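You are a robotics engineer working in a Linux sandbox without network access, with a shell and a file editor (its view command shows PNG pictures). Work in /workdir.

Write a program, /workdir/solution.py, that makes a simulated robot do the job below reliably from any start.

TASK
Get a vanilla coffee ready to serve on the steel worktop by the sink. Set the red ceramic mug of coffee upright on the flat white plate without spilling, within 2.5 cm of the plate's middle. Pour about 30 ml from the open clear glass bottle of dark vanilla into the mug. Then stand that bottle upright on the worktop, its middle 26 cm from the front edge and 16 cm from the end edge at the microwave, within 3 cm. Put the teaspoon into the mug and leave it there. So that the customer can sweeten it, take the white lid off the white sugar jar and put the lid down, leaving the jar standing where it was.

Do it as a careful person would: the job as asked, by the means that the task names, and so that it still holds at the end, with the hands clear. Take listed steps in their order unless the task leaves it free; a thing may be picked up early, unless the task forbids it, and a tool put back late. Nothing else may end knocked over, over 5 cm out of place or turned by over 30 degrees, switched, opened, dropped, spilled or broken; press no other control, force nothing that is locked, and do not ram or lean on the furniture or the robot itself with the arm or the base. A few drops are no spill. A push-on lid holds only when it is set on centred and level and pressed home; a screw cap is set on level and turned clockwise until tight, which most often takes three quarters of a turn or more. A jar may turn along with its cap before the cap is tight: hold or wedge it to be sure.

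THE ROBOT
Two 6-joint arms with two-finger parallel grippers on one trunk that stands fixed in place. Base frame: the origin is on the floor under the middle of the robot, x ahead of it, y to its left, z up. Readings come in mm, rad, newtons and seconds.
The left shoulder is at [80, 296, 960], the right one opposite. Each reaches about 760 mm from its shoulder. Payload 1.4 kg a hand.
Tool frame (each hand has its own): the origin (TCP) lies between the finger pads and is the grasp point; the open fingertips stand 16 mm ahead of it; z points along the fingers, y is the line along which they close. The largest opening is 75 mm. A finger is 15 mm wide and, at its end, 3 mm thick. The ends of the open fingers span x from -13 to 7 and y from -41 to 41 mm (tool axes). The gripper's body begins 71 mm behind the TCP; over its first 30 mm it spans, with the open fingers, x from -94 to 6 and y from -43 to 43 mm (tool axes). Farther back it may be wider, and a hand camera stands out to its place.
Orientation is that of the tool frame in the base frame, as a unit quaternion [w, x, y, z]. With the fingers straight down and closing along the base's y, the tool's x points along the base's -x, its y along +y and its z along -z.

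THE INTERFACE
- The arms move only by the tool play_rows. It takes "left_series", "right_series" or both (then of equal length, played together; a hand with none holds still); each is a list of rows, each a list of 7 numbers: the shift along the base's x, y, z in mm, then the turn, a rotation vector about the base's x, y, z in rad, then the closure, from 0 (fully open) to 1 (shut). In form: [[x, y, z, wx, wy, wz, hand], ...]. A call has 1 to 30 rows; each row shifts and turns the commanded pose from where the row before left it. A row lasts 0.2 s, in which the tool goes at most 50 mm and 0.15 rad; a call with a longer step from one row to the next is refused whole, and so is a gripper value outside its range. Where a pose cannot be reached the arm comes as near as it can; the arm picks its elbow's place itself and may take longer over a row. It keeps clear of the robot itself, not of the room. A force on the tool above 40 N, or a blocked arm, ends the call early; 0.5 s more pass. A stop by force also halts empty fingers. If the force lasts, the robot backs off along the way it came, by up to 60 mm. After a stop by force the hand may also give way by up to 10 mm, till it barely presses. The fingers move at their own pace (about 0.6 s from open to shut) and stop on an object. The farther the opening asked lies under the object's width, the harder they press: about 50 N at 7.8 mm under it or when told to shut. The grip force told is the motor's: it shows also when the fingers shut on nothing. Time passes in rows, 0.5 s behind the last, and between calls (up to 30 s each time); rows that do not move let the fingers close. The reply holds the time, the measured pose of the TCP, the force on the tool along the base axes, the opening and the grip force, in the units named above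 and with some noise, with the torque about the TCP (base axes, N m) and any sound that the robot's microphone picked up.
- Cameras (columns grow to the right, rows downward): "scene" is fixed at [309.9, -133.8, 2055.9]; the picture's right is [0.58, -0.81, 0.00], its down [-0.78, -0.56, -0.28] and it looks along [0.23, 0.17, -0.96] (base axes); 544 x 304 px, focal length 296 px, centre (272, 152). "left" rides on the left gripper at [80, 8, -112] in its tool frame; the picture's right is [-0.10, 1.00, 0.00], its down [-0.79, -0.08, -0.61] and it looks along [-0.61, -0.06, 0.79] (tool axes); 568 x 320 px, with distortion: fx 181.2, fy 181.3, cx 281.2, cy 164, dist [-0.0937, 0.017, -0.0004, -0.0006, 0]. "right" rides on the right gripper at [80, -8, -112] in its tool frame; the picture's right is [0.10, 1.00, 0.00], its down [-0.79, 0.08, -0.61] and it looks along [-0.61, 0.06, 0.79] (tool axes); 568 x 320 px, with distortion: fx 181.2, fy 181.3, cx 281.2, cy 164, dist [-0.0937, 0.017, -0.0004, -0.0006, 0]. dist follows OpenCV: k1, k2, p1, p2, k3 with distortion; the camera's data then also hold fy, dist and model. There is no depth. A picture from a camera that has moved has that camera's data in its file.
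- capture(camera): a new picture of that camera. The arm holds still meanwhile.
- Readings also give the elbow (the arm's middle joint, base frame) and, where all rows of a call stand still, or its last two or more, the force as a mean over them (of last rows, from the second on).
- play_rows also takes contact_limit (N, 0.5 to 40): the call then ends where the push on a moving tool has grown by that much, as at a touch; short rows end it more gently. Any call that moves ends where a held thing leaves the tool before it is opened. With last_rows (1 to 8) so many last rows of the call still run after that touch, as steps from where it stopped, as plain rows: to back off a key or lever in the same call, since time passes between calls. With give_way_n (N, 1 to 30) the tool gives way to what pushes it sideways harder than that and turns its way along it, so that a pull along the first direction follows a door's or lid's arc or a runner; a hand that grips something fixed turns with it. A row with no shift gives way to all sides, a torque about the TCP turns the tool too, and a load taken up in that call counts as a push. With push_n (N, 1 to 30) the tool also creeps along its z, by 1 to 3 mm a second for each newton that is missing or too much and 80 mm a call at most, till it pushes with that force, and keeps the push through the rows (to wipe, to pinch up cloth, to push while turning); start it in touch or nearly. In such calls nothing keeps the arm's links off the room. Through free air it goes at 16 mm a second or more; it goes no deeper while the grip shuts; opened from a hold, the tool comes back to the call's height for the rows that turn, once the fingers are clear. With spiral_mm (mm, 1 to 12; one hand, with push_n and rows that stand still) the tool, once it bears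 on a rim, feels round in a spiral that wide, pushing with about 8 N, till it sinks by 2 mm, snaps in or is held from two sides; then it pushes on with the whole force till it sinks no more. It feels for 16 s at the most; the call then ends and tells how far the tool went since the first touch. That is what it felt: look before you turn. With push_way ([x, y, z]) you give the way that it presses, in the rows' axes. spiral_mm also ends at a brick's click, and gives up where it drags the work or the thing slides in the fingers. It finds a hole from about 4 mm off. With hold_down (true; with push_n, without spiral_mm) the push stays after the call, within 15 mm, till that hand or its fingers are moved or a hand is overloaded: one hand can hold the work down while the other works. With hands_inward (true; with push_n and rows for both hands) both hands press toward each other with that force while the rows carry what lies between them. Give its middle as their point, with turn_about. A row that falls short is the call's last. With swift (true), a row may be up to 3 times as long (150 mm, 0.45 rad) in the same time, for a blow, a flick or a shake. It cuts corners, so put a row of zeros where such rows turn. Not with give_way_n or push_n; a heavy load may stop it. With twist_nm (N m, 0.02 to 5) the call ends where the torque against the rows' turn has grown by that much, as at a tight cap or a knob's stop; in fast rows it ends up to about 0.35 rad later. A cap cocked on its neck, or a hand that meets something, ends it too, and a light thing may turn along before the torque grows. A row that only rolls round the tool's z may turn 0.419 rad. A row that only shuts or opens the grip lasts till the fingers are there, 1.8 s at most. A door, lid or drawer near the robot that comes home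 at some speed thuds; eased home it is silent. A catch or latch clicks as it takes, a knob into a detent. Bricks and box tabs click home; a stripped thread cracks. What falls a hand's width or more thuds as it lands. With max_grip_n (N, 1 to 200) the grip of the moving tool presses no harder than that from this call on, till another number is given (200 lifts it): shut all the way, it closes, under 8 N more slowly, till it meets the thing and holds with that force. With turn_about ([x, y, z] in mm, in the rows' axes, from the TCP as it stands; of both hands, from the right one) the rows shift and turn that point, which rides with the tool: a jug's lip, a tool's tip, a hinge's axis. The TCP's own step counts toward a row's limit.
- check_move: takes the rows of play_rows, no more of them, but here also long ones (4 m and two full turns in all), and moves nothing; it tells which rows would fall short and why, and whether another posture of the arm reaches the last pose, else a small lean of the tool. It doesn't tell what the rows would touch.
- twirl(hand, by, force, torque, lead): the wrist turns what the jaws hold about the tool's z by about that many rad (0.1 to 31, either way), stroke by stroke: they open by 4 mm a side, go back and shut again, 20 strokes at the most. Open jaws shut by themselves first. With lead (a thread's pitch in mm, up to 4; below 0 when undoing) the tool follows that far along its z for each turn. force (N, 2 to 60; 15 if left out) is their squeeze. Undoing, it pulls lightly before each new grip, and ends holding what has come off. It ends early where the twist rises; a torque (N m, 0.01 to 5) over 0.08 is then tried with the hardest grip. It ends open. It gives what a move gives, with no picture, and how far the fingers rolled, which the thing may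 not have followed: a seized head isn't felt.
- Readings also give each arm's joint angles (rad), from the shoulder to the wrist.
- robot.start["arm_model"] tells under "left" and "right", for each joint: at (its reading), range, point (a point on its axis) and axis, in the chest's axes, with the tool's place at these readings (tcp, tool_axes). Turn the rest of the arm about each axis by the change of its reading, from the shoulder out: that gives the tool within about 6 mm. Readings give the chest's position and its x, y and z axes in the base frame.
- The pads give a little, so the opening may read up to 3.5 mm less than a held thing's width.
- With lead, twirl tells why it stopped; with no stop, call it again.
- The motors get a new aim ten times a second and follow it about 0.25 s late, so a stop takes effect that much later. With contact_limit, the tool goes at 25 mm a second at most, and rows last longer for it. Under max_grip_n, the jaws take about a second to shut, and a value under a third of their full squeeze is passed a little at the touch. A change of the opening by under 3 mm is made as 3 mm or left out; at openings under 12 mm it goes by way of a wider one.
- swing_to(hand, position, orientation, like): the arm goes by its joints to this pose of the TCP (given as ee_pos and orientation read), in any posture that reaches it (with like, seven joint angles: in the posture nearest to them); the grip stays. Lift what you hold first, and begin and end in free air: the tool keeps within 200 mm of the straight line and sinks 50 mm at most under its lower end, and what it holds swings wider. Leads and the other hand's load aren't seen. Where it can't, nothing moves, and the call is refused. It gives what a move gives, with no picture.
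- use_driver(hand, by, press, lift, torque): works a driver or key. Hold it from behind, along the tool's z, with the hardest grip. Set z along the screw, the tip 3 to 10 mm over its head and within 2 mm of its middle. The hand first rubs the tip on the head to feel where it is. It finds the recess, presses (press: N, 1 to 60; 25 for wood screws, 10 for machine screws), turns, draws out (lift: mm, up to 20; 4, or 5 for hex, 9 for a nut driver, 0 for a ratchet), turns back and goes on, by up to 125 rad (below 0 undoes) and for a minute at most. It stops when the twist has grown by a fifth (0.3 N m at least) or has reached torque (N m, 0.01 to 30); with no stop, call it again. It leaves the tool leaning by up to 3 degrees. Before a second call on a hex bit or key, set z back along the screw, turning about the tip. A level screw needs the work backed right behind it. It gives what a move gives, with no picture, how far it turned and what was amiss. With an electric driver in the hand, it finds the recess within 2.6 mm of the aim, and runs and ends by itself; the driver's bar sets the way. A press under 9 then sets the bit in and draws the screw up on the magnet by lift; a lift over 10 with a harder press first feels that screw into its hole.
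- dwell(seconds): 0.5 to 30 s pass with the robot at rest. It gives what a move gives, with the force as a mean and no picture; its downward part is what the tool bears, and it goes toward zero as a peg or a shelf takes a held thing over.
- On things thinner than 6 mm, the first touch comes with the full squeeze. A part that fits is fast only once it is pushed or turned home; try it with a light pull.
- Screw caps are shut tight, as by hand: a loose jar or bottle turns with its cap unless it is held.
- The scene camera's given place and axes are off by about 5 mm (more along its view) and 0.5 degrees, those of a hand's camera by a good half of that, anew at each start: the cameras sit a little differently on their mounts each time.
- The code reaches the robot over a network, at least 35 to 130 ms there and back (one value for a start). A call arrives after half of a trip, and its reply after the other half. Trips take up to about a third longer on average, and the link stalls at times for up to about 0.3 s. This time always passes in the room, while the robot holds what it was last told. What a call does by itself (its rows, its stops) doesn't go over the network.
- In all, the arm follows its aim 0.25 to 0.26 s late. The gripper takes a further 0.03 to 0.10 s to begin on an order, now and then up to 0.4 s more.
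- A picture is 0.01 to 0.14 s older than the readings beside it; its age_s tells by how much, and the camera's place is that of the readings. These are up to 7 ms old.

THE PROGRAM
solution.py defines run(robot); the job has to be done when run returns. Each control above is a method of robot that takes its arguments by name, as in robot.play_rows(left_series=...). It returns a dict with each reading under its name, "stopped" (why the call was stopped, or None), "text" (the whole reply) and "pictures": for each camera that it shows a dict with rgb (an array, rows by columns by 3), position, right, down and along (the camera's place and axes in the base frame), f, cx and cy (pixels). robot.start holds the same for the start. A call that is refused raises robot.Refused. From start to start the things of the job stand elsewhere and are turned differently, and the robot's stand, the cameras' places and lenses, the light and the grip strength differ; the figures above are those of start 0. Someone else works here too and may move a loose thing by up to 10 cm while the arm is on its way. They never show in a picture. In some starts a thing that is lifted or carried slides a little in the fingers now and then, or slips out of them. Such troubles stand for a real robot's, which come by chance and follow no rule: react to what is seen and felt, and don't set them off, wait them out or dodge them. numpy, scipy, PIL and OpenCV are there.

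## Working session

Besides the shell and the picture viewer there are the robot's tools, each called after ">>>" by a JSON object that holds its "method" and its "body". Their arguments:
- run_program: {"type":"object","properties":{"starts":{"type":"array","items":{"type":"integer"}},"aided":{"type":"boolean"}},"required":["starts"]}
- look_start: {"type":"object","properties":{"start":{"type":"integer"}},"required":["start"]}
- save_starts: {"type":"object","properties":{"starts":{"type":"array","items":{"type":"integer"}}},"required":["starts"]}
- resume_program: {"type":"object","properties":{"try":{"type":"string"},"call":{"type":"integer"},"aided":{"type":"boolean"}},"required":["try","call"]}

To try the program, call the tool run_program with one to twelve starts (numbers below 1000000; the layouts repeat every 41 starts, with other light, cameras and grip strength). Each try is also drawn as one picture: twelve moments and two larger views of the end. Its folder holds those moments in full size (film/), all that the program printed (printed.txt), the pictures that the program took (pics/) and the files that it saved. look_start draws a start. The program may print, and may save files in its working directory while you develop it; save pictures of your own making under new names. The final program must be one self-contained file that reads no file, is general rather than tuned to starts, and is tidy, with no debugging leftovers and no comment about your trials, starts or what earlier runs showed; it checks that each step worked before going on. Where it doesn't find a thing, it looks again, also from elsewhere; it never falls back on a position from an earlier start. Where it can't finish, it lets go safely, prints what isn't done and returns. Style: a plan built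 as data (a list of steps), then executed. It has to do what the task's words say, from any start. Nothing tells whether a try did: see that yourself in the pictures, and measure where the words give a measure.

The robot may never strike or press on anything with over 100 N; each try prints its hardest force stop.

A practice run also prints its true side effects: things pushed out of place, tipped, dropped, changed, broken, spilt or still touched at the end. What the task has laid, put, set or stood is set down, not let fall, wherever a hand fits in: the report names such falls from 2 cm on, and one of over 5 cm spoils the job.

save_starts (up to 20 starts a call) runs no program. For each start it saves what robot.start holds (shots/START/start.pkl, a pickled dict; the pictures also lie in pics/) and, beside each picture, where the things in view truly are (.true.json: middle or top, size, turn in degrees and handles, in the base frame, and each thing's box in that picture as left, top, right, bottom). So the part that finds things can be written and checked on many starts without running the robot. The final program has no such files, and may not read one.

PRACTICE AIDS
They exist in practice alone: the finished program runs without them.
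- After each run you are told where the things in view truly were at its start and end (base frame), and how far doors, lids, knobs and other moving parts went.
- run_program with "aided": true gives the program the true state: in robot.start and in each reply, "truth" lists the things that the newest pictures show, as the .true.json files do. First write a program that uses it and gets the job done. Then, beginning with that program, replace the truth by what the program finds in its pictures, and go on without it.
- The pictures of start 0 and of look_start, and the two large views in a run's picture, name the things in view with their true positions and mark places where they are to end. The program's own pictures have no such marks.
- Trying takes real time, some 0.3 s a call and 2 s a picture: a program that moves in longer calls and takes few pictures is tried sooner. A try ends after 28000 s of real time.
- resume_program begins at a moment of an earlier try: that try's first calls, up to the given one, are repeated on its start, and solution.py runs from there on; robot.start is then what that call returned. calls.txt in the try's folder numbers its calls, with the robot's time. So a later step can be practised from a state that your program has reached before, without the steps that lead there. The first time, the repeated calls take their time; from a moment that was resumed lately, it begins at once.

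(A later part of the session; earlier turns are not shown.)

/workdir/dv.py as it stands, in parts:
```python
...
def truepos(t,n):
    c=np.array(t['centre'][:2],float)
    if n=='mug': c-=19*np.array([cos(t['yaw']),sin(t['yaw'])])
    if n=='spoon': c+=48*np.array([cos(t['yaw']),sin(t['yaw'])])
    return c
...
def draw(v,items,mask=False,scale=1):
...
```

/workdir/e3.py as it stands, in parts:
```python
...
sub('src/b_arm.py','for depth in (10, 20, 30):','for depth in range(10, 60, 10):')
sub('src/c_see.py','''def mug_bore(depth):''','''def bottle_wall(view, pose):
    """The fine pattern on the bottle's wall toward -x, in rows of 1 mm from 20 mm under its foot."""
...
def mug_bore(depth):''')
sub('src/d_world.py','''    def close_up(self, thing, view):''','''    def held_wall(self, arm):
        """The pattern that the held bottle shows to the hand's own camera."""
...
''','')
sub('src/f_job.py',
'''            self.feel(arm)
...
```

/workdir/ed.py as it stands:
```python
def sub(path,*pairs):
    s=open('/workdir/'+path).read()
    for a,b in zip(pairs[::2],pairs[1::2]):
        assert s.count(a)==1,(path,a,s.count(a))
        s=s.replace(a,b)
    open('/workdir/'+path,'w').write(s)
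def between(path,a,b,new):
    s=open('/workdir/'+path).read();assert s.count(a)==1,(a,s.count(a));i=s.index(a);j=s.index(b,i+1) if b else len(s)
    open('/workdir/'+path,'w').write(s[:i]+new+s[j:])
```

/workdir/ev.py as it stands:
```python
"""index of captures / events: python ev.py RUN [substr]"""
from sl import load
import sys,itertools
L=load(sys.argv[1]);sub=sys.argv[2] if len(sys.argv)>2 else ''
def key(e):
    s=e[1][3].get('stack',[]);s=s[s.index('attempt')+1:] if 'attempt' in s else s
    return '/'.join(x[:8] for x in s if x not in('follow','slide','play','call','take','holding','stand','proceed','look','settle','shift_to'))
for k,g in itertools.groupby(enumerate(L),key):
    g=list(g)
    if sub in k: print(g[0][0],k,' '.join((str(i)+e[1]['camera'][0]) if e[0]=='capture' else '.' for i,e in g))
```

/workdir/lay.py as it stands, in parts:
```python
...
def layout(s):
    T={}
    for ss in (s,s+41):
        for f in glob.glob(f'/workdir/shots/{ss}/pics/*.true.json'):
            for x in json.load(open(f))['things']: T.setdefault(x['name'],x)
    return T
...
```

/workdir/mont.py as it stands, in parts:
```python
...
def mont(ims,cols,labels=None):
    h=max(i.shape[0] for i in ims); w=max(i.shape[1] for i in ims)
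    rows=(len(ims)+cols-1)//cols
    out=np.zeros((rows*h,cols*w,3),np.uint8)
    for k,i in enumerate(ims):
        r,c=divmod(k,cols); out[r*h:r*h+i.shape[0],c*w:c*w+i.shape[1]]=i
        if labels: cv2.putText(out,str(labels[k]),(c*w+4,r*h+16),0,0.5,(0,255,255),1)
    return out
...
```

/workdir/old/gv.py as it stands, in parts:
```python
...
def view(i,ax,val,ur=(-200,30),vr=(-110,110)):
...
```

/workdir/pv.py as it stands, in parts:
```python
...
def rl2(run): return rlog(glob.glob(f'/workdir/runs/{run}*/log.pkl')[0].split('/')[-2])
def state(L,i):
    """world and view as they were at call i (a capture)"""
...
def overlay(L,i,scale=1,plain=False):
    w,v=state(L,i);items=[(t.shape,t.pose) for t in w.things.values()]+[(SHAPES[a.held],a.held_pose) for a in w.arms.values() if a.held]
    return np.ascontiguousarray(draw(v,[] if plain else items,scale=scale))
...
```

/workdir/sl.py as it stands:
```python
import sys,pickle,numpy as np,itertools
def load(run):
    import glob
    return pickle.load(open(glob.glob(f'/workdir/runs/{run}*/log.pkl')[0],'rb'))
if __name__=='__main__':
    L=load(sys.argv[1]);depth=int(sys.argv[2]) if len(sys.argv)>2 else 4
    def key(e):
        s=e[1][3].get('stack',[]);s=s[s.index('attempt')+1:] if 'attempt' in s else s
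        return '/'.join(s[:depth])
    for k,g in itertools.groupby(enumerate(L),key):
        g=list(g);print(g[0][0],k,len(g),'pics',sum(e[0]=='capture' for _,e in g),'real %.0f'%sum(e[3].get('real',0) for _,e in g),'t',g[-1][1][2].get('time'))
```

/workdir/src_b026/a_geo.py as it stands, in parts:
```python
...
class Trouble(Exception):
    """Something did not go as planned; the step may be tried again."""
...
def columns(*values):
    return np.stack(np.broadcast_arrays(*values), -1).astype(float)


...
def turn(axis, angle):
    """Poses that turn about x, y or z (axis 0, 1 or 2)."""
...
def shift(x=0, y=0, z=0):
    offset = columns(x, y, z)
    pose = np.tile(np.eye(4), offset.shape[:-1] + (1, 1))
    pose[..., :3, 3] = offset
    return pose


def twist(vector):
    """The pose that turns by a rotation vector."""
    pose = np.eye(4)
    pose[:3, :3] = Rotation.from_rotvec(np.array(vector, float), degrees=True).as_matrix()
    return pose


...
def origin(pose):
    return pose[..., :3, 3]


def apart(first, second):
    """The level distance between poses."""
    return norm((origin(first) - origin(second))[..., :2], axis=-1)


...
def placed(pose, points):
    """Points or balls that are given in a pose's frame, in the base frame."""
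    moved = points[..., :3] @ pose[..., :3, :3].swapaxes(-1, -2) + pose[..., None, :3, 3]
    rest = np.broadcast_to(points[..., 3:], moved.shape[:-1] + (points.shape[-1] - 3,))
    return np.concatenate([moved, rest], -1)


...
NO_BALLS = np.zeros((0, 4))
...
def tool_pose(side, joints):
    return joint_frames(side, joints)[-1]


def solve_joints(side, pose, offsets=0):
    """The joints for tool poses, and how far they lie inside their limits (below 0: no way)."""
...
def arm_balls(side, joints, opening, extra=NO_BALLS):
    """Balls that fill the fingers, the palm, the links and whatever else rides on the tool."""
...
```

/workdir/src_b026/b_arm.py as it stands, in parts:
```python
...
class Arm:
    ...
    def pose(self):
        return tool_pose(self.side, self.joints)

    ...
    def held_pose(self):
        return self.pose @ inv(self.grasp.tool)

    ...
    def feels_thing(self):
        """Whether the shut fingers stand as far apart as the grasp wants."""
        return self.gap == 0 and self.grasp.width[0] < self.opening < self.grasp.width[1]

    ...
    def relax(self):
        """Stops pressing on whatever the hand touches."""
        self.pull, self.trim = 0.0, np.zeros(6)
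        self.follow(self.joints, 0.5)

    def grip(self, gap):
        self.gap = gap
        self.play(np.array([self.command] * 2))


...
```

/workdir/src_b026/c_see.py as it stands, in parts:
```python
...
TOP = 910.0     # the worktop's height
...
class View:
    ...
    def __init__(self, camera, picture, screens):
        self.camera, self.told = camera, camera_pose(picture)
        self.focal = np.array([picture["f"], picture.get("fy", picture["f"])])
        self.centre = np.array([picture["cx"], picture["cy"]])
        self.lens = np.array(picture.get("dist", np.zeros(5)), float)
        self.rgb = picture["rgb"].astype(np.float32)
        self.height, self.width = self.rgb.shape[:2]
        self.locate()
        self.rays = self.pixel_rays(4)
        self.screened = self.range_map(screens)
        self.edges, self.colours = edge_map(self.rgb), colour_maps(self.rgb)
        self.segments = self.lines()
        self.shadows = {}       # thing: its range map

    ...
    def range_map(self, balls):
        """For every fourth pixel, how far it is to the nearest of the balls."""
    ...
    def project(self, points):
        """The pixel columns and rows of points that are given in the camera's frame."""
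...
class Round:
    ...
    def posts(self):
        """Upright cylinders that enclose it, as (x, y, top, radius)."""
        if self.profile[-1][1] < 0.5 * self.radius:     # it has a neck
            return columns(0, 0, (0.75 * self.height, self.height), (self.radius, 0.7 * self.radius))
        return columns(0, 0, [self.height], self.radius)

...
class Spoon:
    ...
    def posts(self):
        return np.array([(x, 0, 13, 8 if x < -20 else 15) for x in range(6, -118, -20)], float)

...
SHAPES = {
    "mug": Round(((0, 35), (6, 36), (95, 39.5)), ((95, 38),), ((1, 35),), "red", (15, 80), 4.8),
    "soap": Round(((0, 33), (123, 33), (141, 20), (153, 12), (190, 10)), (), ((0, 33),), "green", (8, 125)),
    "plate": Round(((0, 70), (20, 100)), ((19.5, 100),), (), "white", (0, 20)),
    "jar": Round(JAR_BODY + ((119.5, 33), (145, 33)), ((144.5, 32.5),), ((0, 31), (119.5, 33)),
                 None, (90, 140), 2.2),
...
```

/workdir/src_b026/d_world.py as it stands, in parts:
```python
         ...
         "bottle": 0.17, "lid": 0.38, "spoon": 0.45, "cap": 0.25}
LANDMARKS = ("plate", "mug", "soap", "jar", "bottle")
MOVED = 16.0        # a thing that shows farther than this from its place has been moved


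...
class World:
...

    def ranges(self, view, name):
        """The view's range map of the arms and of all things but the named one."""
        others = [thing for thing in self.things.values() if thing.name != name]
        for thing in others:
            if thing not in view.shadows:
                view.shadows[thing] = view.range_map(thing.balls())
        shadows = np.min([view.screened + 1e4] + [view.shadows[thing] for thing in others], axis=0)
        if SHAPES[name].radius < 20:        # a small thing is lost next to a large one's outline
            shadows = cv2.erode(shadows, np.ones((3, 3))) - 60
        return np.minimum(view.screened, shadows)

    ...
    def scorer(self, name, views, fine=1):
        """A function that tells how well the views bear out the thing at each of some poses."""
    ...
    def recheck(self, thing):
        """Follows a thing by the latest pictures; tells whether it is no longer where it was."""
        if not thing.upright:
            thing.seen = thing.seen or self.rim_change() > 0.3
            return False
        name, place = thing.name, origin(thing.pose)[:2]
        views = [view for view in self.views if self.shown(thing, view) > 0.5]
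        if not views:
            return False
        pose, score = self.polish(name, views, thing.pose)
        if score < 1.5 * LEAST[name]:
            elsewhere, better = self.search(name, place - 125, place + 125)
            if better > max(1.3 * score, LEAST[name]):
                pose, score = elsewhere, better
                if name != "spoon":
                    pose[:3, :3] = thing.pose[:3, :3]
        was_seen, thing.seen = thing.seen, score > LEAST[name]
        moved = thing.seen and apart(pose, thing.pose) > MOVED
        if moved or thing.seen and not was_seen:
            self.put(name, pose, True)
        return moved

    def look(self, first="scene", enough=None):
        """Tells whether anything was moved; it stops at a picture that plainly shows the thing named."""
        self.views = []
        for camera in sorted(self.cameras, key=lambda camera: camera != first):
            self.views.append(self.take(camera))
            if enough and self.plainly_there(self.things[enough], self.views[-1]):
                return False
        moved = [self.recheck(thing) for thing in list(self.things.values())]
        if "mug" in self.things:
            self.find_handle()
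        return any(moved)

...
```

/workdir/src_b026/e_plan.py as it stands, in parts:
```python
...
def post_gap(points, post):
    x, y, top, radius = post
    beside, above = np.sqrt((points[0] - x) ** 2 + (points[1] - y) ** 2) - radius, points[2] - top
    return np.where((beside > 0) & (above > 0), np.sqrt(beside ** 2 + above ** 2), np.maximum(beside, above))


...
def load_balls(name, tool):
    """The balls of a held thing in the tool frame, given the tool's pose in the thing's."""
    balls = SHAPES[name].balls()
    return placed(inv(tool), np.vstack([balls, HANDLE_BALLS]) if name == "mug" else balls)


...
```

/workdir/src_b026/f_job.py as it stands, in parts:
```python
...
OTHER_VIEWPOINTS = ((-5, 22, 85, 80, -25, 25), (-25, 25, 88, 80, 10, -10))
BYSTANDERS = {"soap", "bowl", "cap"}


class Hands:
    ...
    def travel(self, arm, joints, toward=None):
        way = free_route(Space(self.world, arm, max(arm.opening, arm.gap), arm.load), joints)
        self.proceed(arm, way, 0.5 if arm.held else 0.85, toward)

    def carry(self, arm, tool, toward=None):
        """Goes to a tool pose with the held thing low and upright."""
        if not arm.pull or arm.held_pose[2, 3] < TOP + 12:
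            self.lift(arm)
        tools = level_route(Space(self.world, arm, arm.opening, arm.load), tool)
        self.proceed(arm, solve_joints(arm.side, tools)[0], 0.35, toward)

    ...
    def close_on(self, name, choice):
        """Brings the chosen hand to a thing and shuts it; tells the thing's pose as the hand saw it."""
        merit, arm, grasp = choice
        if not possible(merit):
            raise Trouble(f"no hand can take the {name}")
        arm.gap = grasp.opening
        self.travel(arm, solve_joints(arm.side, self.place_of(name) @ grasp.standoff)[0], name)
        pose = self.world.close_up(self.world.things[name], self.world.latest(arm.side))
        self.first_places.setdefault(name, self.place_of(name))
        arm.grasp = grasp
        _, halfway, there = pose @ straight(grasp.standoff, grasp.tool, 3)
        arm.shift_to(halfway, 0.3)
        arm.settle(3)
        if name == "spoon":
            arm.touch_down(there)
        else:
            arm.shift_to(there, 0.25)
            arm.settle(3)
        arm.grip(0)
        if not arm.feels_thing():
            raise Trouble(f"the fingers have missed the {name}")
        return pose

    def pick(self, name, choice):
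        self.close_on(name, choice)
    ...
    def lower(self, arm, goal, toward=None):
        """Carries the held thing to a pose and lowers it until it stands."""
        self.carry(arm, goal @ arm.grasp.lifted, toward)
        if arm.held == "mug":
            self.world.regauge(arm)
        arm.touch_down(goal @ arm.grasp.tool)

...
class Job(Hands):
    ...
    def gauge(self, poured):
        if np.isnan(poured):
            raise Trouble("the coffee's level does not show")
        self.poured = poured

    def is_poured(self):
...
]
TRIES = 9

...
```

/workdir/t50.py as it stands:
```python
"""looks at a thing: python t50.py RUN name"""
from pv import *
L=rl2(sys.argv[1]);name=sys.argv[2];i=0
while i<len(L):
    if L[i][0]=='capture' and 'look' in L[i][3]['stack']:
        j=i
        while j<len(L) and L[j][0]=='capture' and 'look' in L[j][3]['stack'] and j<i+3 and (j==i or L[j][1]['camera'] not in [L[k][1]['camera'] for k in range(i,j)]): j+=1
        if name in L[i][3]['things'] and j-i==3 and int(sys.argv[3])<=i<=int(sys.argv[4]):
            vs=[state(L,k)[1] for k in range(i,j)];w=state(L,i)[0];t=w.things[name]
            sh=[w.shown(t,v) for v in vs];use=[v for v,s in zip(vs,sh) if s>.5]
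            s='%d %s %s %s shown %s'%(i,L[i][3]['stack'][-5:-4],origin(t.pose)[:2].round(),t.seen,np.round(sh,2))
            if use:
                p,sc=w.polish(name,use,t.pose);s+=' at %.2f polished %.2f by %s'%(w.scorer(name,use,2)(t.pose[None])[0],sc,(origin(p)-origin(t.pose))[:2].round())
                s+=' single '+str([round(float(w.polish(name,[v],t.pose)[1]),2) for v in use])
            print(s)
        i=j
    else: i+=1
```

View /workdir/v/a.png

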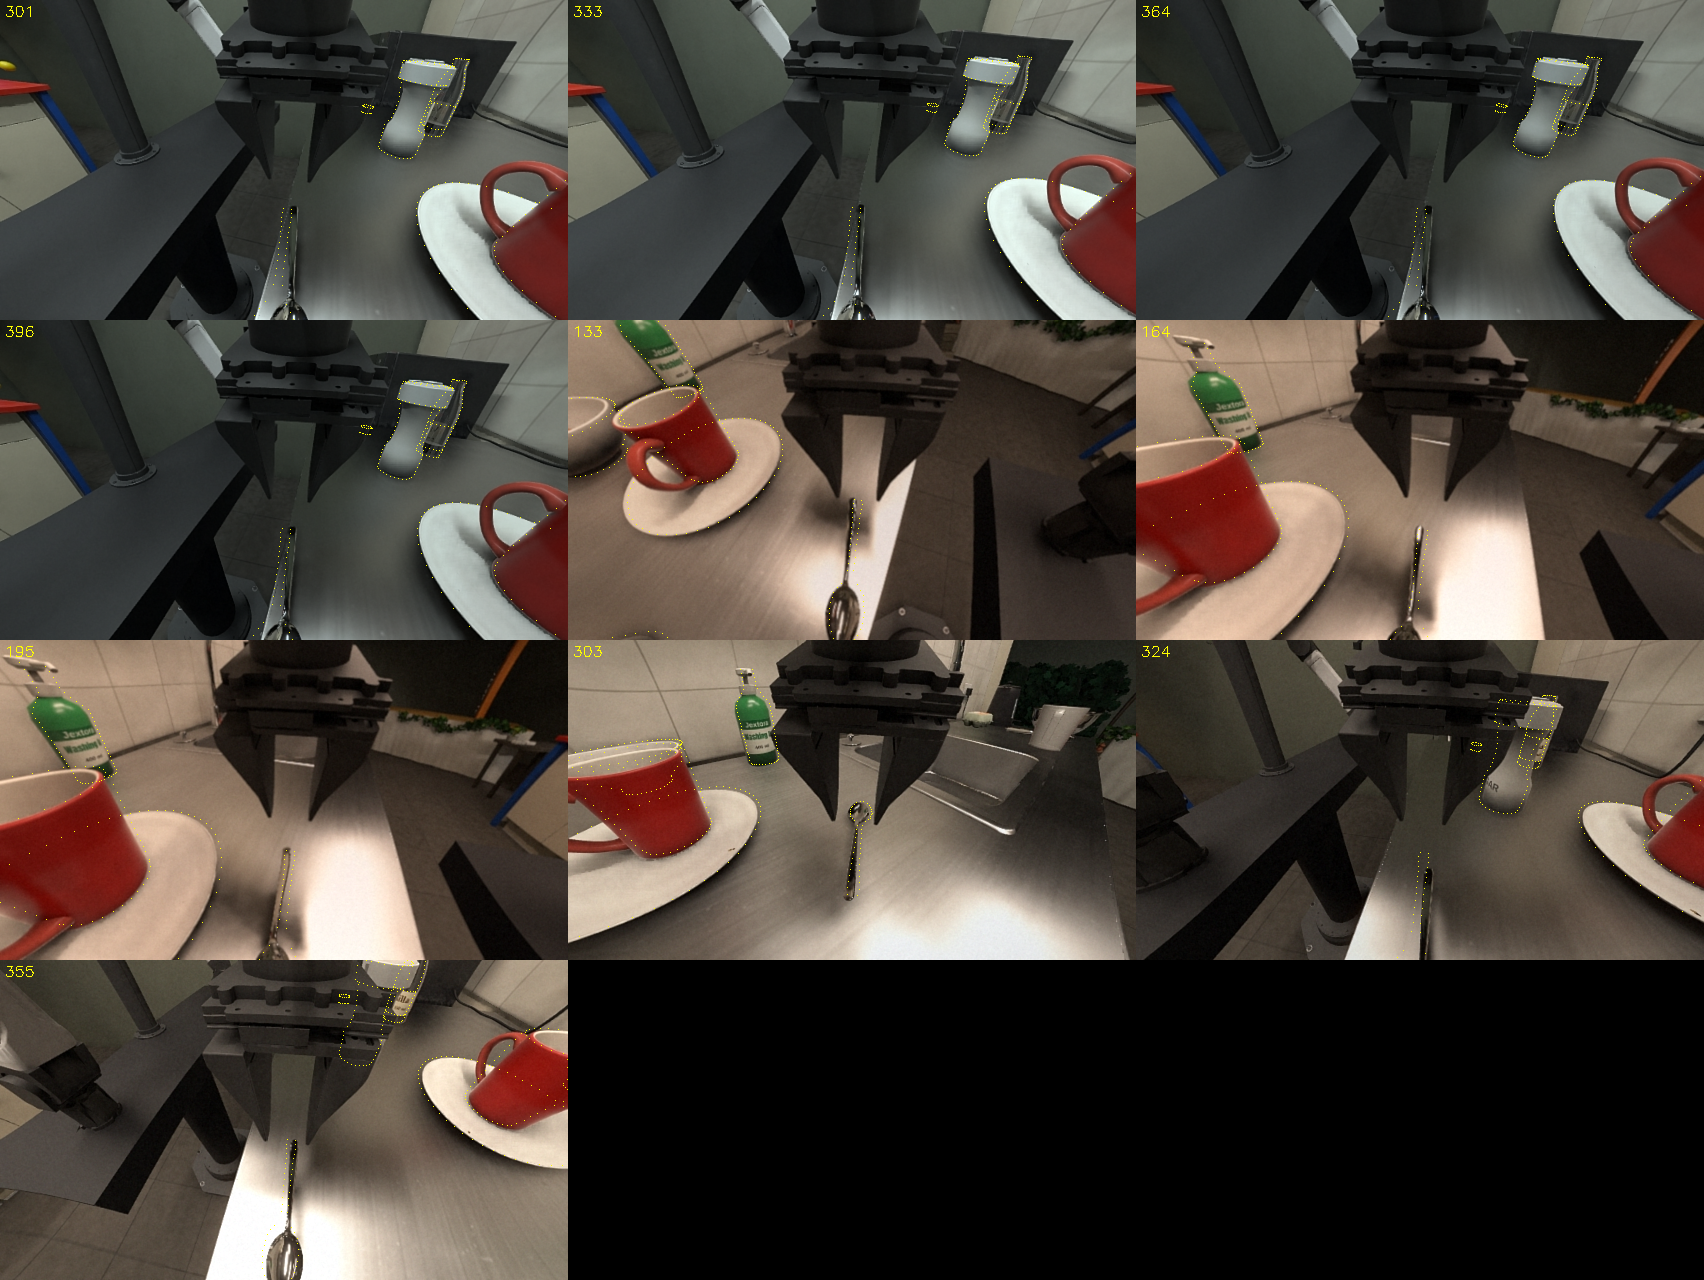

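```bash
cd /workdir && cat > t57.py <<'E'
from pv import *
for r,ix in (('026_start853',(306,337,369,401)),('026_start843',(137,168,200)),('026_start857',(328,359))):
    L=rl2(r)
    for i in ix:
        s=f'{r[-3:]} {i}'
        for k in (i-2,i-1,i,i+1):
            o=L[k][2];s+=f" | {np.round(o['right_ee_pos']).astype(int).tolist()} F{np.round(o['right_contact_force']).astype(int).tolist()} o{o['right_opening']:.0f} g{o['right_finger_force']:.0f}"
        print(s)
print([(l,int(min(placed(shift(*truepos(layout(l)['teaspoon'],'spoon'))@turn(2,layout(l)['teaspoon']['yaw']),np.array([[-85.,0,0],[-100,0,0]]))[:,0])-layout(l)['brown vanilla cap']['centre'][0]+150)) for l in range(41)])
E
python t57.py
```

```text
853 306 | [315, -111, 930] F[-1, 0, 7] o30 g0 | [315, -110, 929] F[1, 0, 10] o30 g0 | [313, -112, 929] F[-3, -1, 10] o22 g53 | [309, -112, 931] F[-2, -1, -1] o8 g53
853 337 | [311, -113, 930] F[3, 0, 7] o30 g0 | [311, -113, 929] F[1, -1, 12] o30 g0 | [311, -113, 929] F[-1, -2, 10] o20 g54 | [309, -112, 931] F[-1, -1, -1] o8 g53
853 369 | [311, -110, 930] F[1, 0, 5] o30 g0 | [311, -111, 930] F[3, 1, 10] o30 g0 | [310, -111, 930] F[-4, -2, 10] o17 g53 | [308, -110, 931] F[-1, -1, -3] o8 g53
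853 401 | [309, -110, 930] F[0, 0, 3] o30 g0 | [309, -110, 930] F[1, -1, 11] o30 g0 | [308, -110, 930] F[-3, -2, 10] o13 g53 | [309, -109, 959] F[1, 1, -2] o8 g53
843 137 | [350, -192, 925] F[1, 0, 3] o30 g0 | [350, -193, 925] F[3, 0, 11] o30 g1 | [348, -193, 925] F[1, 0, 9] o0 g35 | [346, -192, 926] F[0, -1, -2] o0 g35
843 168 | [414, -280, 925] F[1, 1, 3] o29 g0 | [414, -280, 925] F[5, 2, 11] o30 g0 | [416, -281, 932] F[0, 0, 11] o1 g50 | [415, -280, 933] F[-1, -1, -3] o1 g50
843 200 | [420, -279, 926] F[0, 1, 4] o30 g0 | [420, -278, 925] F[5, 2, 10] o30 g1 | [419, -278, 925] F[3, 1, 9] o8 g50 | [418, -279, 953] F[0, 0, -2] o8 g50
857 328 | [400, -279, 926] F[3, -2, 7] o30 g0 | [400, -279, 926] F[2, -2, 12] o30 g0 | [394, -280, 926] F[-1, -1, 11] o0 g40 | [393, -280, 928] F[-2, 0, -3] o0 g40
857 359 | [408, -365, 925] F[0, 0, 2] o30 g0 | [409, -365, 924] F[4, 0, 10] o30 g0 | [407, -365, 924] F[1, 1, 9] o7 g56 | [406, -364, 954] F[0, -1, -3] o7 g56
[(0, 51), (1, 53), (2, 108), (3, 11), (4, 81), (5, 102), (6, 82), (7, 111), (8, 33), (9, 17), (10, 98), (11, 65), (12, 116), (13, 42), (14, 63), (15, 88), (16, 51), (17, 95), (18, 13), (19, 49), (20, 89), (21, 84), (22, 88), (23, 52), (24, 75), (25, 107), (26, 98), (27, 127), (28, 91), (29, 101), (30, 20), (31, 32), (32, 36), (33, 13), (34, 149), (35, 14), (36, 25), (37, 173), (38, 91), (39, 90), (40, 89)]
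```

```bash
cd /workdir && cat > t58.py <<'E'
"""closest approach to a thing: python t58.py RUN name x y"""
from pv import *
L=rl2(sys.argv[1]);name=sys.argv[2];P=shift(float(sys.argv[3]),float(sys.argv[4]),TOP);post=placed(P,SHAPES[name].posts())[0];last=None
for i,(n,kw,o,t) in enumerate(L):
    th=t.get('things',{}).get(name)
    if th is not None:
        s=(origin(th[0])[:2].round().tolist(),th[1])
        if s!=last: print(i,s);last=s
    if n=='play_rows' and t.get('arms'):
        sd=t['side'];q=t['target'];B=arm_balls(sd,q,t['gap'] or 45,load_balls(t['held'],t['grasp']) if t['held'] else NO_BALLS);g=post_gap(B.T[:3],post)-B[:,3]
        if g.min()<8: print('  ',i,sd,'/'.join(t['stack'][3:7]),'gap %.0f ball %d'%(g.min(),g.argmin()))
E
python t58.py 026_start854 cap 450 280 | head -30
```

```text
16 ([448.0, 271.0], np.True_)
79 ([429.0, 265.0], True)
472 ([433.0, 263.0], np.True_)
```

```bash
cd /workdir && cat > t59.py <<'E'
from pv import *
L=rl2('026_start854');post=placed(shift(450,280,TOP),SHAPES['cap'].posts())[0]
for i in range(1,80):
    n,kw,o,t=L[i]
    if n=='play_rows' and t.get('arms'):
        sd=t['side'];rows=np.array(kw[sd+'_series']);P=tool_pose(sd,t['before']);best=(1e3,)
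        for k,r in enumerate(rows):
            p=origin(P)+r[:3];P=twist(np.degrees(r[3:6]))@P;P[:3,3]=p
            q=solve_joints(sd,P)[0]+t['offsets'];B=arm_balls(sd,q,t['gap'] or 45,load_balls(t['held'],t['grasp']) if t['held'] else NO_BALLS);g=post_gap(B.T[:3],post)-B[:,3]
            best=min(best,(g.min(),k,len(rows),g.argmin(),B[g.argmin()].round().tolist()))
        if best[0]<40: print(i,sd,'/'.join(t['stack'][3:9]),best)
E
python t59.py | sed 's/np\.[a-z]*64//g'; python ev.py 026_start854 | sed -n '13,26p'; python pv.py 026_start854 2 1.5 1 76
```

```text
48 left pour/holding/pick/close_on/travel/proceed ((37.65753923711296), 4, 5, (48), [504.0, 309.0, 952.0, 16.0])
59 left pour/carry/proceed/follow/play ((-1.5508485976597761), 20, 24, (66), [444.0, 295.0, 940.0, 16.0])
60 left pour/carry/proceed/follow/play ((12.369294504122593), 0, 24, (64), [423.0, 309.0, 939.0, 16.0])
40 review/park/travel .
41 review 41s 42l 43r
44 pour/pick/close_on/travel . 45l . 47l . 49l 50s
51 pour/pick/close_on . .
53 pour/pick/close_on/grip .
54 pour/pick/held_wal 54l
55 pour/pick/lift .
56 pour/pick/lift/steady . . .
59 pour/carry . .
61 pour/carry/steady . . .
64 pour/carry/steady/relax .
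65 review 65s 66l 67r
68 pour/put_asid/set_down/lower/carry/lift .
69 pour/put_asid/set_down/lower/carry .Traceback (most recent call last):
  File "/workdir/pv.py", line 23, in <module>
    cv2.imwrite('v/a.png',mont([overlay(L,abs(i),float(sys.argv[3]),i<0) for i in ix],int(sys.argv[2]),ix))
                                ~~~~~~~^^^^^^^^^^^^^^^^^^^^^^^^^^^^^^^^^
  File "/workdir/pv.py", line 20, in overlay
    return np.ascontiguousarray(draw(v,[] if plain else items,scale=scale))
                                ~~~~^^^^^^^^^^^^^^^^^^^^^^^^^^^^^^^^^^^^^^
  File "/workdir/dv.py", line 23, in draw
    im=v.rgb[:,:,::-1].astype(np.uint8).copy()
       ^^^^^
AttributeError: 'NoneType' object has no attribute 'rgb'
```

```bash
cd /workdir && cat > e1.py <<'E'
from ed import *
sub('src/f_job.py','''BYSTANDERS = {"soap", "bowl", "cap"}
''','')
sub('src/d_world.py','''LANDMARKS = ("plate", "mug", "soap", "jar", "bottle")
''','''LANDMARKS = ("plate", "mug", "soap", "jar", "bottle")
BYSTANDERS = {"soap", "bowl", "cap"}        # they play no part in the job and are only kept clear of
''')
between('src/d_world.py','    def ranges(self','        if SHAPES[name].radius < 20','''    def shelf(self):
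        """Balls along the front of the wall shelf, which can hide the back of the worktop from above."""
        return columns(self.corner[0] + 490, self.corner[1] - np.arange(0, 900, 50), TOP + 750, 100)

    def ranges(self, view, name):
        """The view's range map of the arms, the shelf and all things but the named one."""
        screens = {thing: thing.balls for thing in self.things.values() if thing.name != name}
        screens["shelf"] = self.shelf
        for screen in screens.keys() - view.shadows.keys():
            view.shadows[screen] = view.range_map(screens[screen]())
        shadows = np.min([view.shadows[screen] for screen in screens], axis=0)
''')
sub('src/d_world.py','''        moved = thing.seen and apart(pose, thing.pose) > MOVED
''','''        unmoved = self.scorer(name, views, 2)(thing.pose[None])[0]
        moved = thing.seen and apart(pose, thing.pose) > MOVED and score > 1.3 * unmoved
''','''        moved = [self.recheck(thing) for thing in list(self.things.values())]
''','''        moved = [self.recheck(thing) for thing in list(self.things.values()) if thing.name not in BYSTANDERS]
''')
sub('src/c_see.py','# thing: its range map','# the range maps of what may hide other things')
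sub('src/f_job.py','''        arm.grip(0)
        if not arm.feels_thing():
            raise Trouble(f"the fingers have missed the {name}")
''','''        arm.grip(0)
        if not arm.feels_thing():
            arm.relax()     # fingers that press on something may stick before they are shut
        if not arm.feels_thing():
            raise Trouble(f"the fingers have missed the {name}")
''','''        self.carry(arm, goal @ arm.grasp.lifted, toward)
        if arm.held == "mug":
''','''        if arm.held == "spoon" and arm.held_pose[2, 2] < 0.9:       # it hangs, and has to be turned level
            self.travel(arm, solve_joints(arm.side, goal @ arm.grasp.lifted)[0])
        else:
            self.carry(arm, goal @ arm.grasp.lifted, toward)
        if arm.held == "mug":
''','''        self.poured = poured
''','''        self.poured = max(self.poured, poured)
''','TRIES = 9','TRIES = 14')
E
python e1.py && bash build.sh && awk 'length>110{print FILENAME": "FNR}' src/[a-y]_*.py;  python t50.py 026_start849 mug 40 295 | cut -c1-140
```

```text
43 ['run'] [694. -53.] False shown [0.9 0.4 0.7] at 0.44 polished 0.53 by [ 0. -8.] single [0.29, 0.82]
65 ['pour'] [694. -60.] True shown [1.  0.5 0.7] at 0.51 polished 0.53 by [-2. -2.] single [0.29, 0.83]
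81 ['pour'] [694. -60.] True shown [1.  0.5 0. ] at 0.23 polished 0.26 by [-3. -6.] single [0.26]
85 ['pour'] [694. -60.] False shown [1.  0.5 0.3] at 0.23 polished 0.30 by [-2. 10.] single [0.3]
88 ['run'] [720. -53.] True shown [0.5 0.5 0.4] at 0.48 polished 0.48 by [0. 0.] single [0.48]
98 ['holding'] [720. -53.] True shown [0.5 0.4 0.3] at 0.47 polished 0.47 by [0. 0.] single [0.47]
113 ['pour'] [720. -53.] True shown [0.5 0.4 0.5] at 0.47 polished 0.47 by [1. 0.] single [0.47]
116 ['run'] [720. -53.] True shown [0.5 0.4 0.4] at 0.47 polished 0.47 by [0. 0.] single [0.47]
126 ['holding'] [720. -53.] True shown [0.5 0.4 0.7] at 0.61 polished 0.62 by [-4. -0.] single [0.47, 0.74]
141 ['pour'] [720. -53.] True shown [0.5 0.5 0.6] at 0.70 polished 0.70 by [0. 1.] single [0.48, 0.83]
145 ['pour'] [720. -53.] True shown [0.5 0.5 0.6] at 0.69 polished 0.77 by [3. 2.] single [0.45, 0.98]
191 ['run'] [720. -53.] True shown [0.5 0.5 0.6] at 0.67 polished 0.75 by [3. 2.] single [0.45, 0.95]
201 ['holding'] [720. -53.] True shown [0.5 0.5 0.4] at 0.48 polished 0.48 by [0. 0.] single [0.48]
228 ['run'] [720. -53.] True shown [0.5 0.4 0.7] at 0.64 polished 0.65 by [-4.  0.] single [0.47, 0.77]
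263 ['dip_spoon'] [719. -53.] True shown [0.5 0.3 0.7] at 0.62 polished 0.63 by [2. 0.] single [0.47, 0.77]
278 ['dip_spoon'] [719. -53.] True shown [0.5 0.3 0.7] at 0.55 polished 0.71 by [3. 5.] single [0.47, 0.93]
282 ['dip_spoon'] [719. -53.] True shown [0.5 0.3 0.3] at 0.36 polished 0.43 by [4. 1.] single [0.43]
286 ['dip_spoon'] [719. -53.] False shown [0.4 0.3 0. ]
289 ['run'] [719. -53.] False shown [0.4 0.3 0. ]
292 ['run'] [719. -53.] False shown [0.4 0.3 0. ]
295 ['run'] [719. -53.] False shown [0.4 0.3 0. ]
```

```bash
cd /workdir && cat > t60.py <<'E'
from pv import *
L=rl2('026_start849');ims=[]
for i in (231,154,233,242):
    w,v=state(L,i);P=shift(708.7,-52.9,919)
    c=np.array(v.project(placed(inv(v.pose),origin(P)[None]+[0,0,50]))).ravel();row=[]
    for items in ([(SHAPES['mug'],P),(SHAPES['plate'],shift(698,-47,TOP))],[(SHAPES['mug'],w.things['mug'].pose),(SHAPES['plate'],w.things['plate'].pose)]):
        im=draw(v,items,scale=3);im=im if v.camera.name=='scene' else im[::-1,::-1]
        im=cv2.getRectSubPix(np.ascontiguousarray(im),(400,300),tuple((c*3).tolist()));row.append(im)
    ims.append(np.vstack(row));print(origin(w.things['plate'].pose))
cv2.imwrite('v/a.png',np.hstack(ims))
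E
python t60.py
```

```text
[707.7 -45.6 910. ]
[707.7 -45.6 910. ]
[707.7 -45.6 910. ]
[707.7 -45.6 910. ]
```

View /workdir/v/a.png

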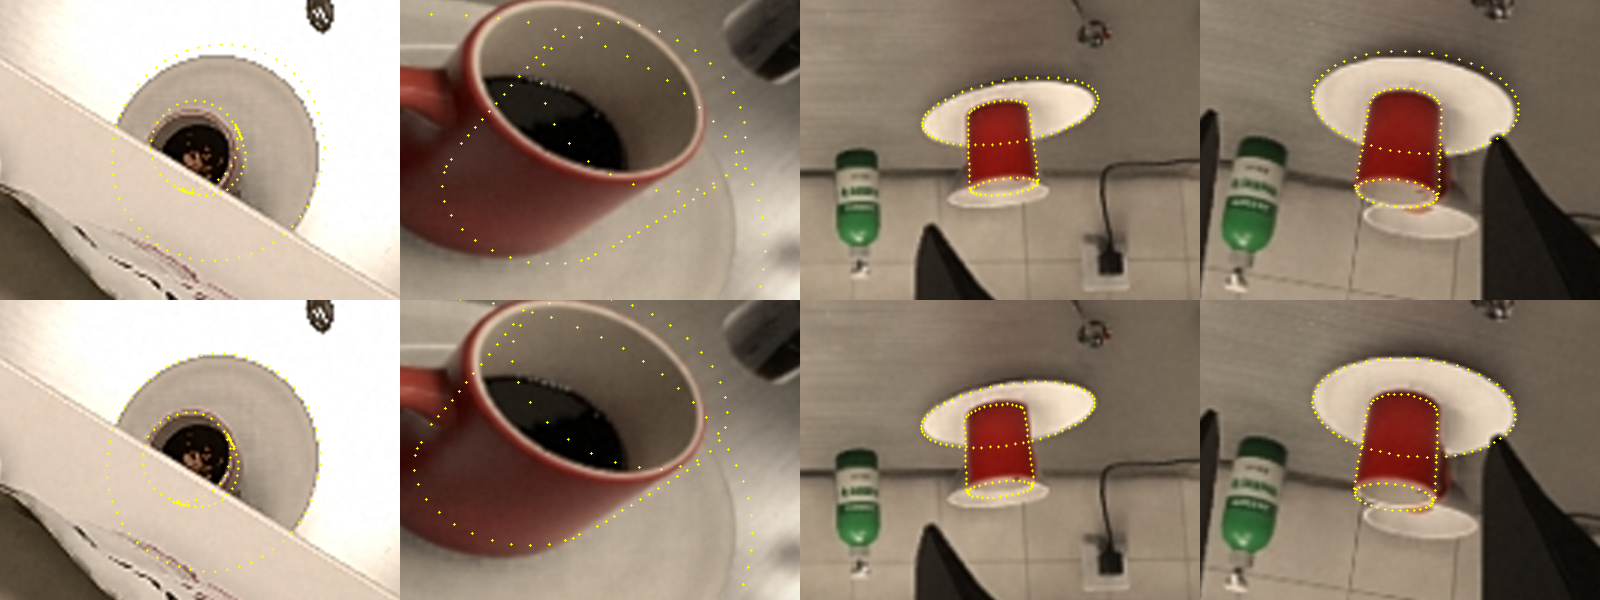

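```bash
cd /workdir && python ev.py 026_start849 | sed -n '2,13p'; cat tr.py | head -20; python tr.py 026_start849 26 43 | cut -c1-200
```

```text
1 survey . . 3s 4l 5r . 7l . 9l . . 12r . 14r .
16 set_mug/pick/close_on/travel . 17r . 19r . 21r
22 set_mug/pick/close_on . .
24 set_mug/pick/close_on/grip .
25 set_mug/pick/lift .
26 set_mug/set_down/lower/carry . 27s 28l . 30s 31l 32r . 34s 35l
36 set_mug/set_down/lower/regauge 36r
37 set_mug/set_down/lower/touch_do . .
39 set_mug/set_down/let_go/relax .
40 set_mug/set_down/let_go/grip .
41 set_mug/set_down/let_go .
42 review/park/travel .
"""trace of calls: python tr.py RUN a b"""
from dv import *
from sl import load
def trace(L,a,b):
    for i,(n,kw,o,t) in list(enumerate(L))[a:b]:
        s=t.get('stack',[]);s=s[s.index('attempt')+2:-1] if 'attempt' in s else s
        s='/'.join(x[:7] for x in s if x not in('follow','glide','slide','stand','holding','call','play'))
        if n=='capture': print(i,s,kw['camera']);continue
        if 'side' not in t: continue
        sd=t['side'];A=Arm.__new__(Arm);A.side=sd;A.readings=o;A.offsets=t['offsets']
        T=tool_pose(sd,t['target']);P=A.pose;C=tool_pose(sd,t['aim']+A.misreading(t['aim']))
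        print(i,s,sd[0],len(kw[sd+'_series']),'P',origin(P).round(),'miss',(origin(P)-origin(T)).round(),rotation_between(T,P).round(),'cmd-P',(origin(C)-origin(P)).round(),'op %.1f'%A.opening,'F',np.round(o[sd+'_contact_force']),'pull',t['pull'],'STOP' if o['stopped'] else '')
if __name__=='__main__': trace(load(sys.argv[1]),int(sys.argv[2]),int(sys.argv[3]))
26 set_dow/lower/carry/proceed r 9 P [ 615. -235. 1033.] miss [0. 1. 3.] [ 0. -1.  0.] cmd-P [12.  5. 40.] op 6.4 F [-7. -0. -6.] pull 4.8 
27 set_dow/lower/carry/proceed/look scene
28 set_dow/lower/carry/proceed/look left
29 set_dow/lower/carry/proceed r 9 P [ 660. -159. 1036.] miss [-1.  0.  4.] [-0. -1.  0.] cmd-P [12.  6. 44.] op 6.4 F [-8. -2. -7.] pull 4.8 
30 set_dow/lower/carry/proceed/look scene
31 set_dow/lower/carry/proceed/look left
32 set_dow/lower/carry/proceed/look right
33 set_dow/lower/carry/proceed r 15 P [ 704.  -84. 1036.] miss [-1. -0.  1.] [ 0.  0. -0.] cmd-P [ 9.  7. 48.] op 6.4 F [-12.  -5.  -7.] pull 4.8 
34 set_dow/lower/carry/proceed/look scene
35 set_dow/lower/carry/proceed/look left
36 set_dow/lower/regauge right
37 set_dow/lower/touch_d/shift_t r 13 P [ 701.  -86. 1011.] miss [3. 1. 7.] [ 0. -1. -0.] cmd-P [ 7.  3. 55.] op 6.4 F [ 9.  3. -2.] pull 4.8 
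38 set_dow/lower/touch_d/shift_t r 9 P [ 700.  -86. 1008.] miss [ 1.  1. 14.] [ 0. -2. -0.] cmd-P [ -2.  -1. -14.] op 6.4 F [-3. -2.  3.] pull 0.0 
39 set_dow/let_go/relax r 3 P [ 700.  -87. 1009.] miss [ 0. -0.  1.] [ 0. -0.  0.] cmd-P [ 1. -1. 12.] op 6.4 F [-6. -2. -3.] pull 0.0 
40 set_dow/let_go/grip r 2 P [ 700.  -89. 1013.] miss [ 0. -3.  6.] [-0. -1. -0.] cmd-P [1. 1. 7.] op 35.6 F [-0. -0. -1.] pull 0.0 
41 set_dow/let_go/shift_t r 8 P [ 654.  -96. 1063.] miss [ 0. -1. -3.] [0. 0. 0.] cmd-P [-4.  1.  7.] op 35.6 F [4. 2. 0.] pull 0.0 
42 park/travel/proceed r 18 P [ 228. -324. 1166.] miss [0. 1. 0.] [-0. -0. -0.] cmd-P [-4.  1. -1.] op 74.4 F [1. 2. 4.] pull 0.0 
```

```bash
cd /workdir && cat > t61.py <<'E'
from pv import *
L=rl2('026_start849')
for i in (26,33,37,38,39):
    t=L[i][3];w,_=state(L,i);a=w.arms['right'];print(i,origin(t['grasp']).round(1),origin(a.pose@inv(t['grasp'])).round(), a.offsets)
print(origin(L[17][3]['things']['mug'][0]),origin(L[17][3]['things']['plate'][0]))
ims=[overlay(L,i,1.4) for i in (21,32,36,35,34,43)]
cv2.imwrite('v/a.png',mont(ims,2,[21,32,36,35,34,43]))
E
python t61.py
```

```text
26 [-27.3 -19.   88.1] [ 600. -206.  945.] [ 0.1  0.4 -1.1 -2.5 -0.  -0.2]
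33 [-27.3 -19.   88.1] [693. -53. 948.] [ 0.1  0.4 -1.1 -2.5 -0.  -0.2]
37 [-31.9 -13.2  85.2] [698. -51. 926.] [ 0.1  0.4 -1.1 -2.5 -0.  -0.2]
38 [-31.9 -13.2  85.2] [698. -51. 923.] [ 0.1  0.4 -1.1 -2.5 -0.  -0.2]
39 [-31.9 -13.2  85.2] [698. -52. 924.] [ 0.1  0.4 -1.1 -2.5 -0.  -0.2]
[ 542.1 -291.8  910. ] [707.7 -45.6 910. ]
```

View /workdir/v/a.png

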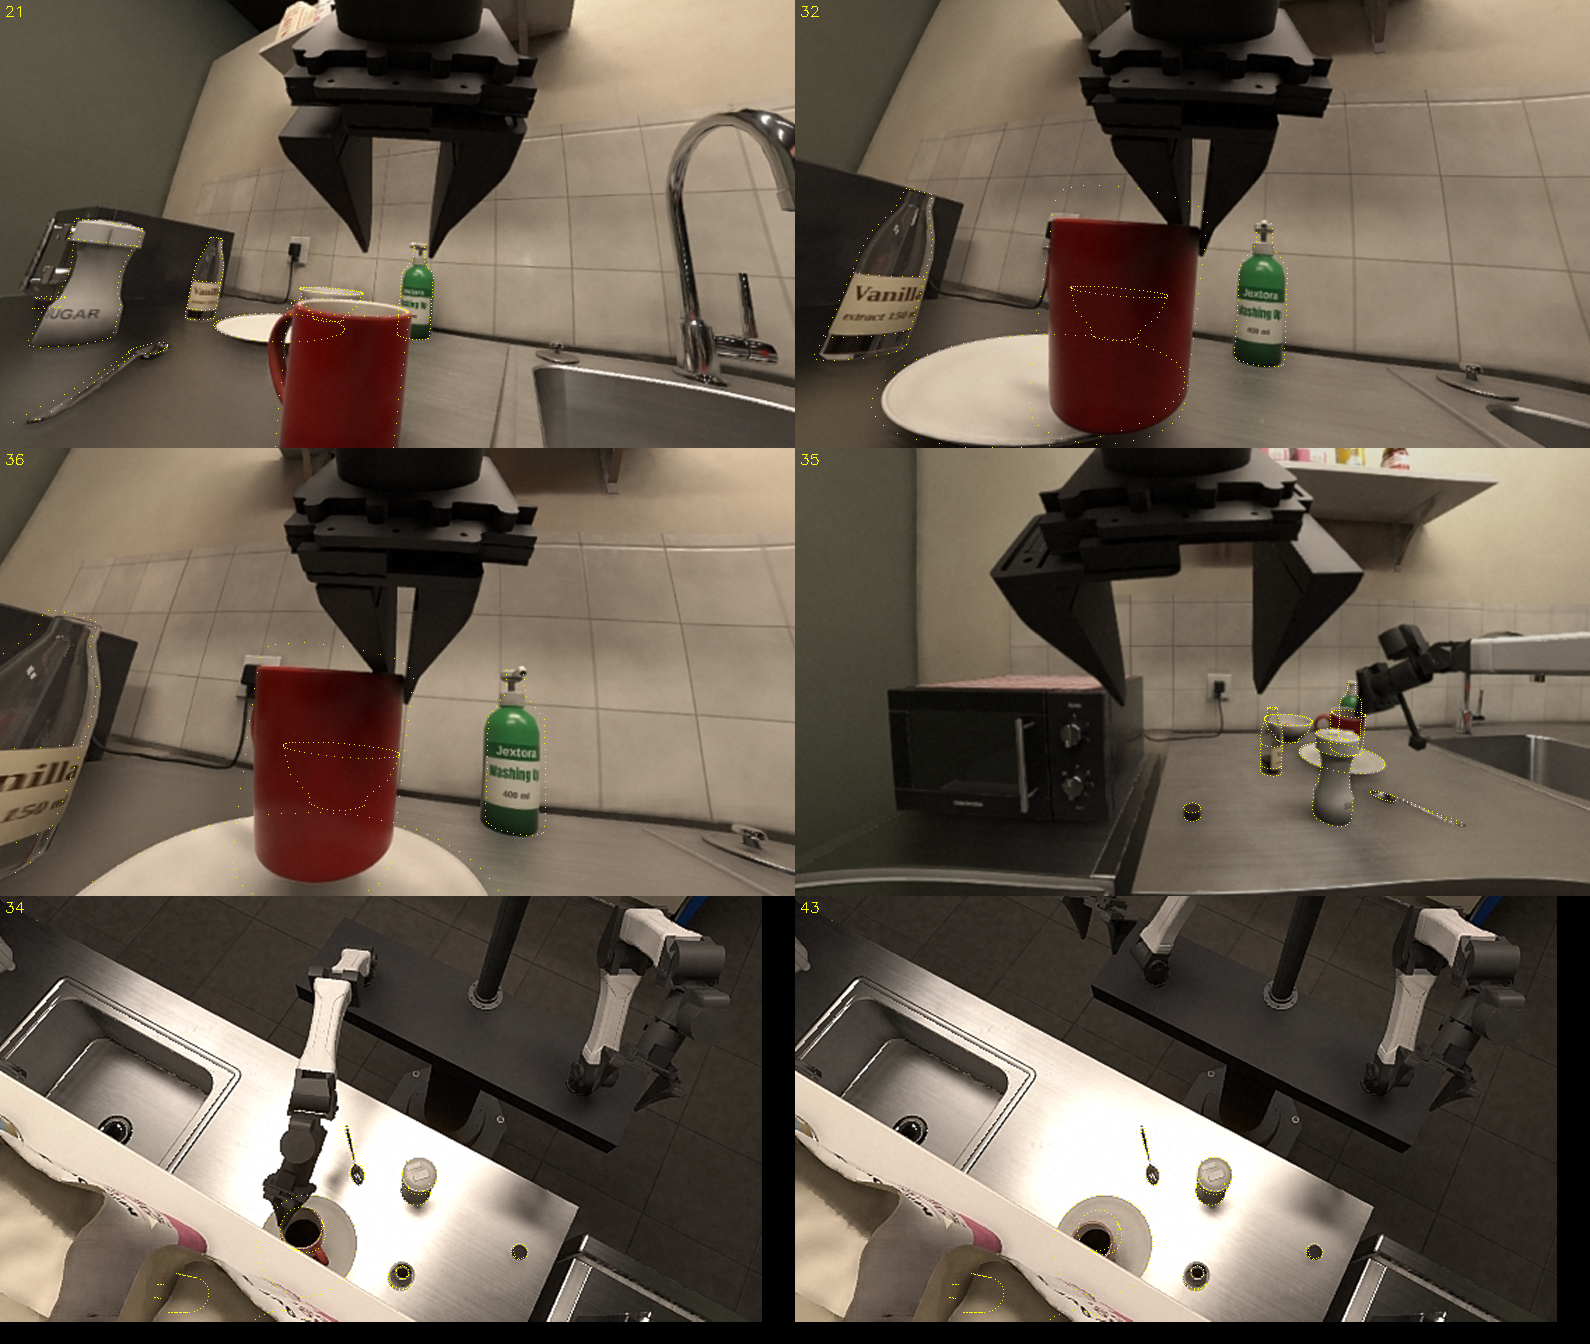

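```bash
cd /workdir && ls runs/026_start849 runs/026_start849/film | head -30; ls runs | sed 's/_start.*//' | uniq -c | tail -8; cat rl.py | head -30
```

```text
runs/026_start849:
calls.txt
film
film.png
log.pkl
pics
printed.txt
solution.py

runs/026_start849/film:
00_0s.png
01_94s.png
02_202s.png
03_396s.png
04_507s.png
05_599s.png
06_619s.png
07_642s.png
08_678s.png
09_723s.png
10_759s.png
11_786s.png
      8 019
      8 020
      8 021
      8 022
      9 023
     12 024
      6 025
     12 026
import pickle,cv2,numpy as np
def rlog(run):
    L=pickle.load(open(f'/workdir/runs/{run}/log.pkl','rb'))
    for n,kw,o,tag in L:
        for p in o['pictures'].values(): p['rgb']=cv2.imdecode(np.frombuffer(p['rgb'],np.uint8),-1)
    return L
```

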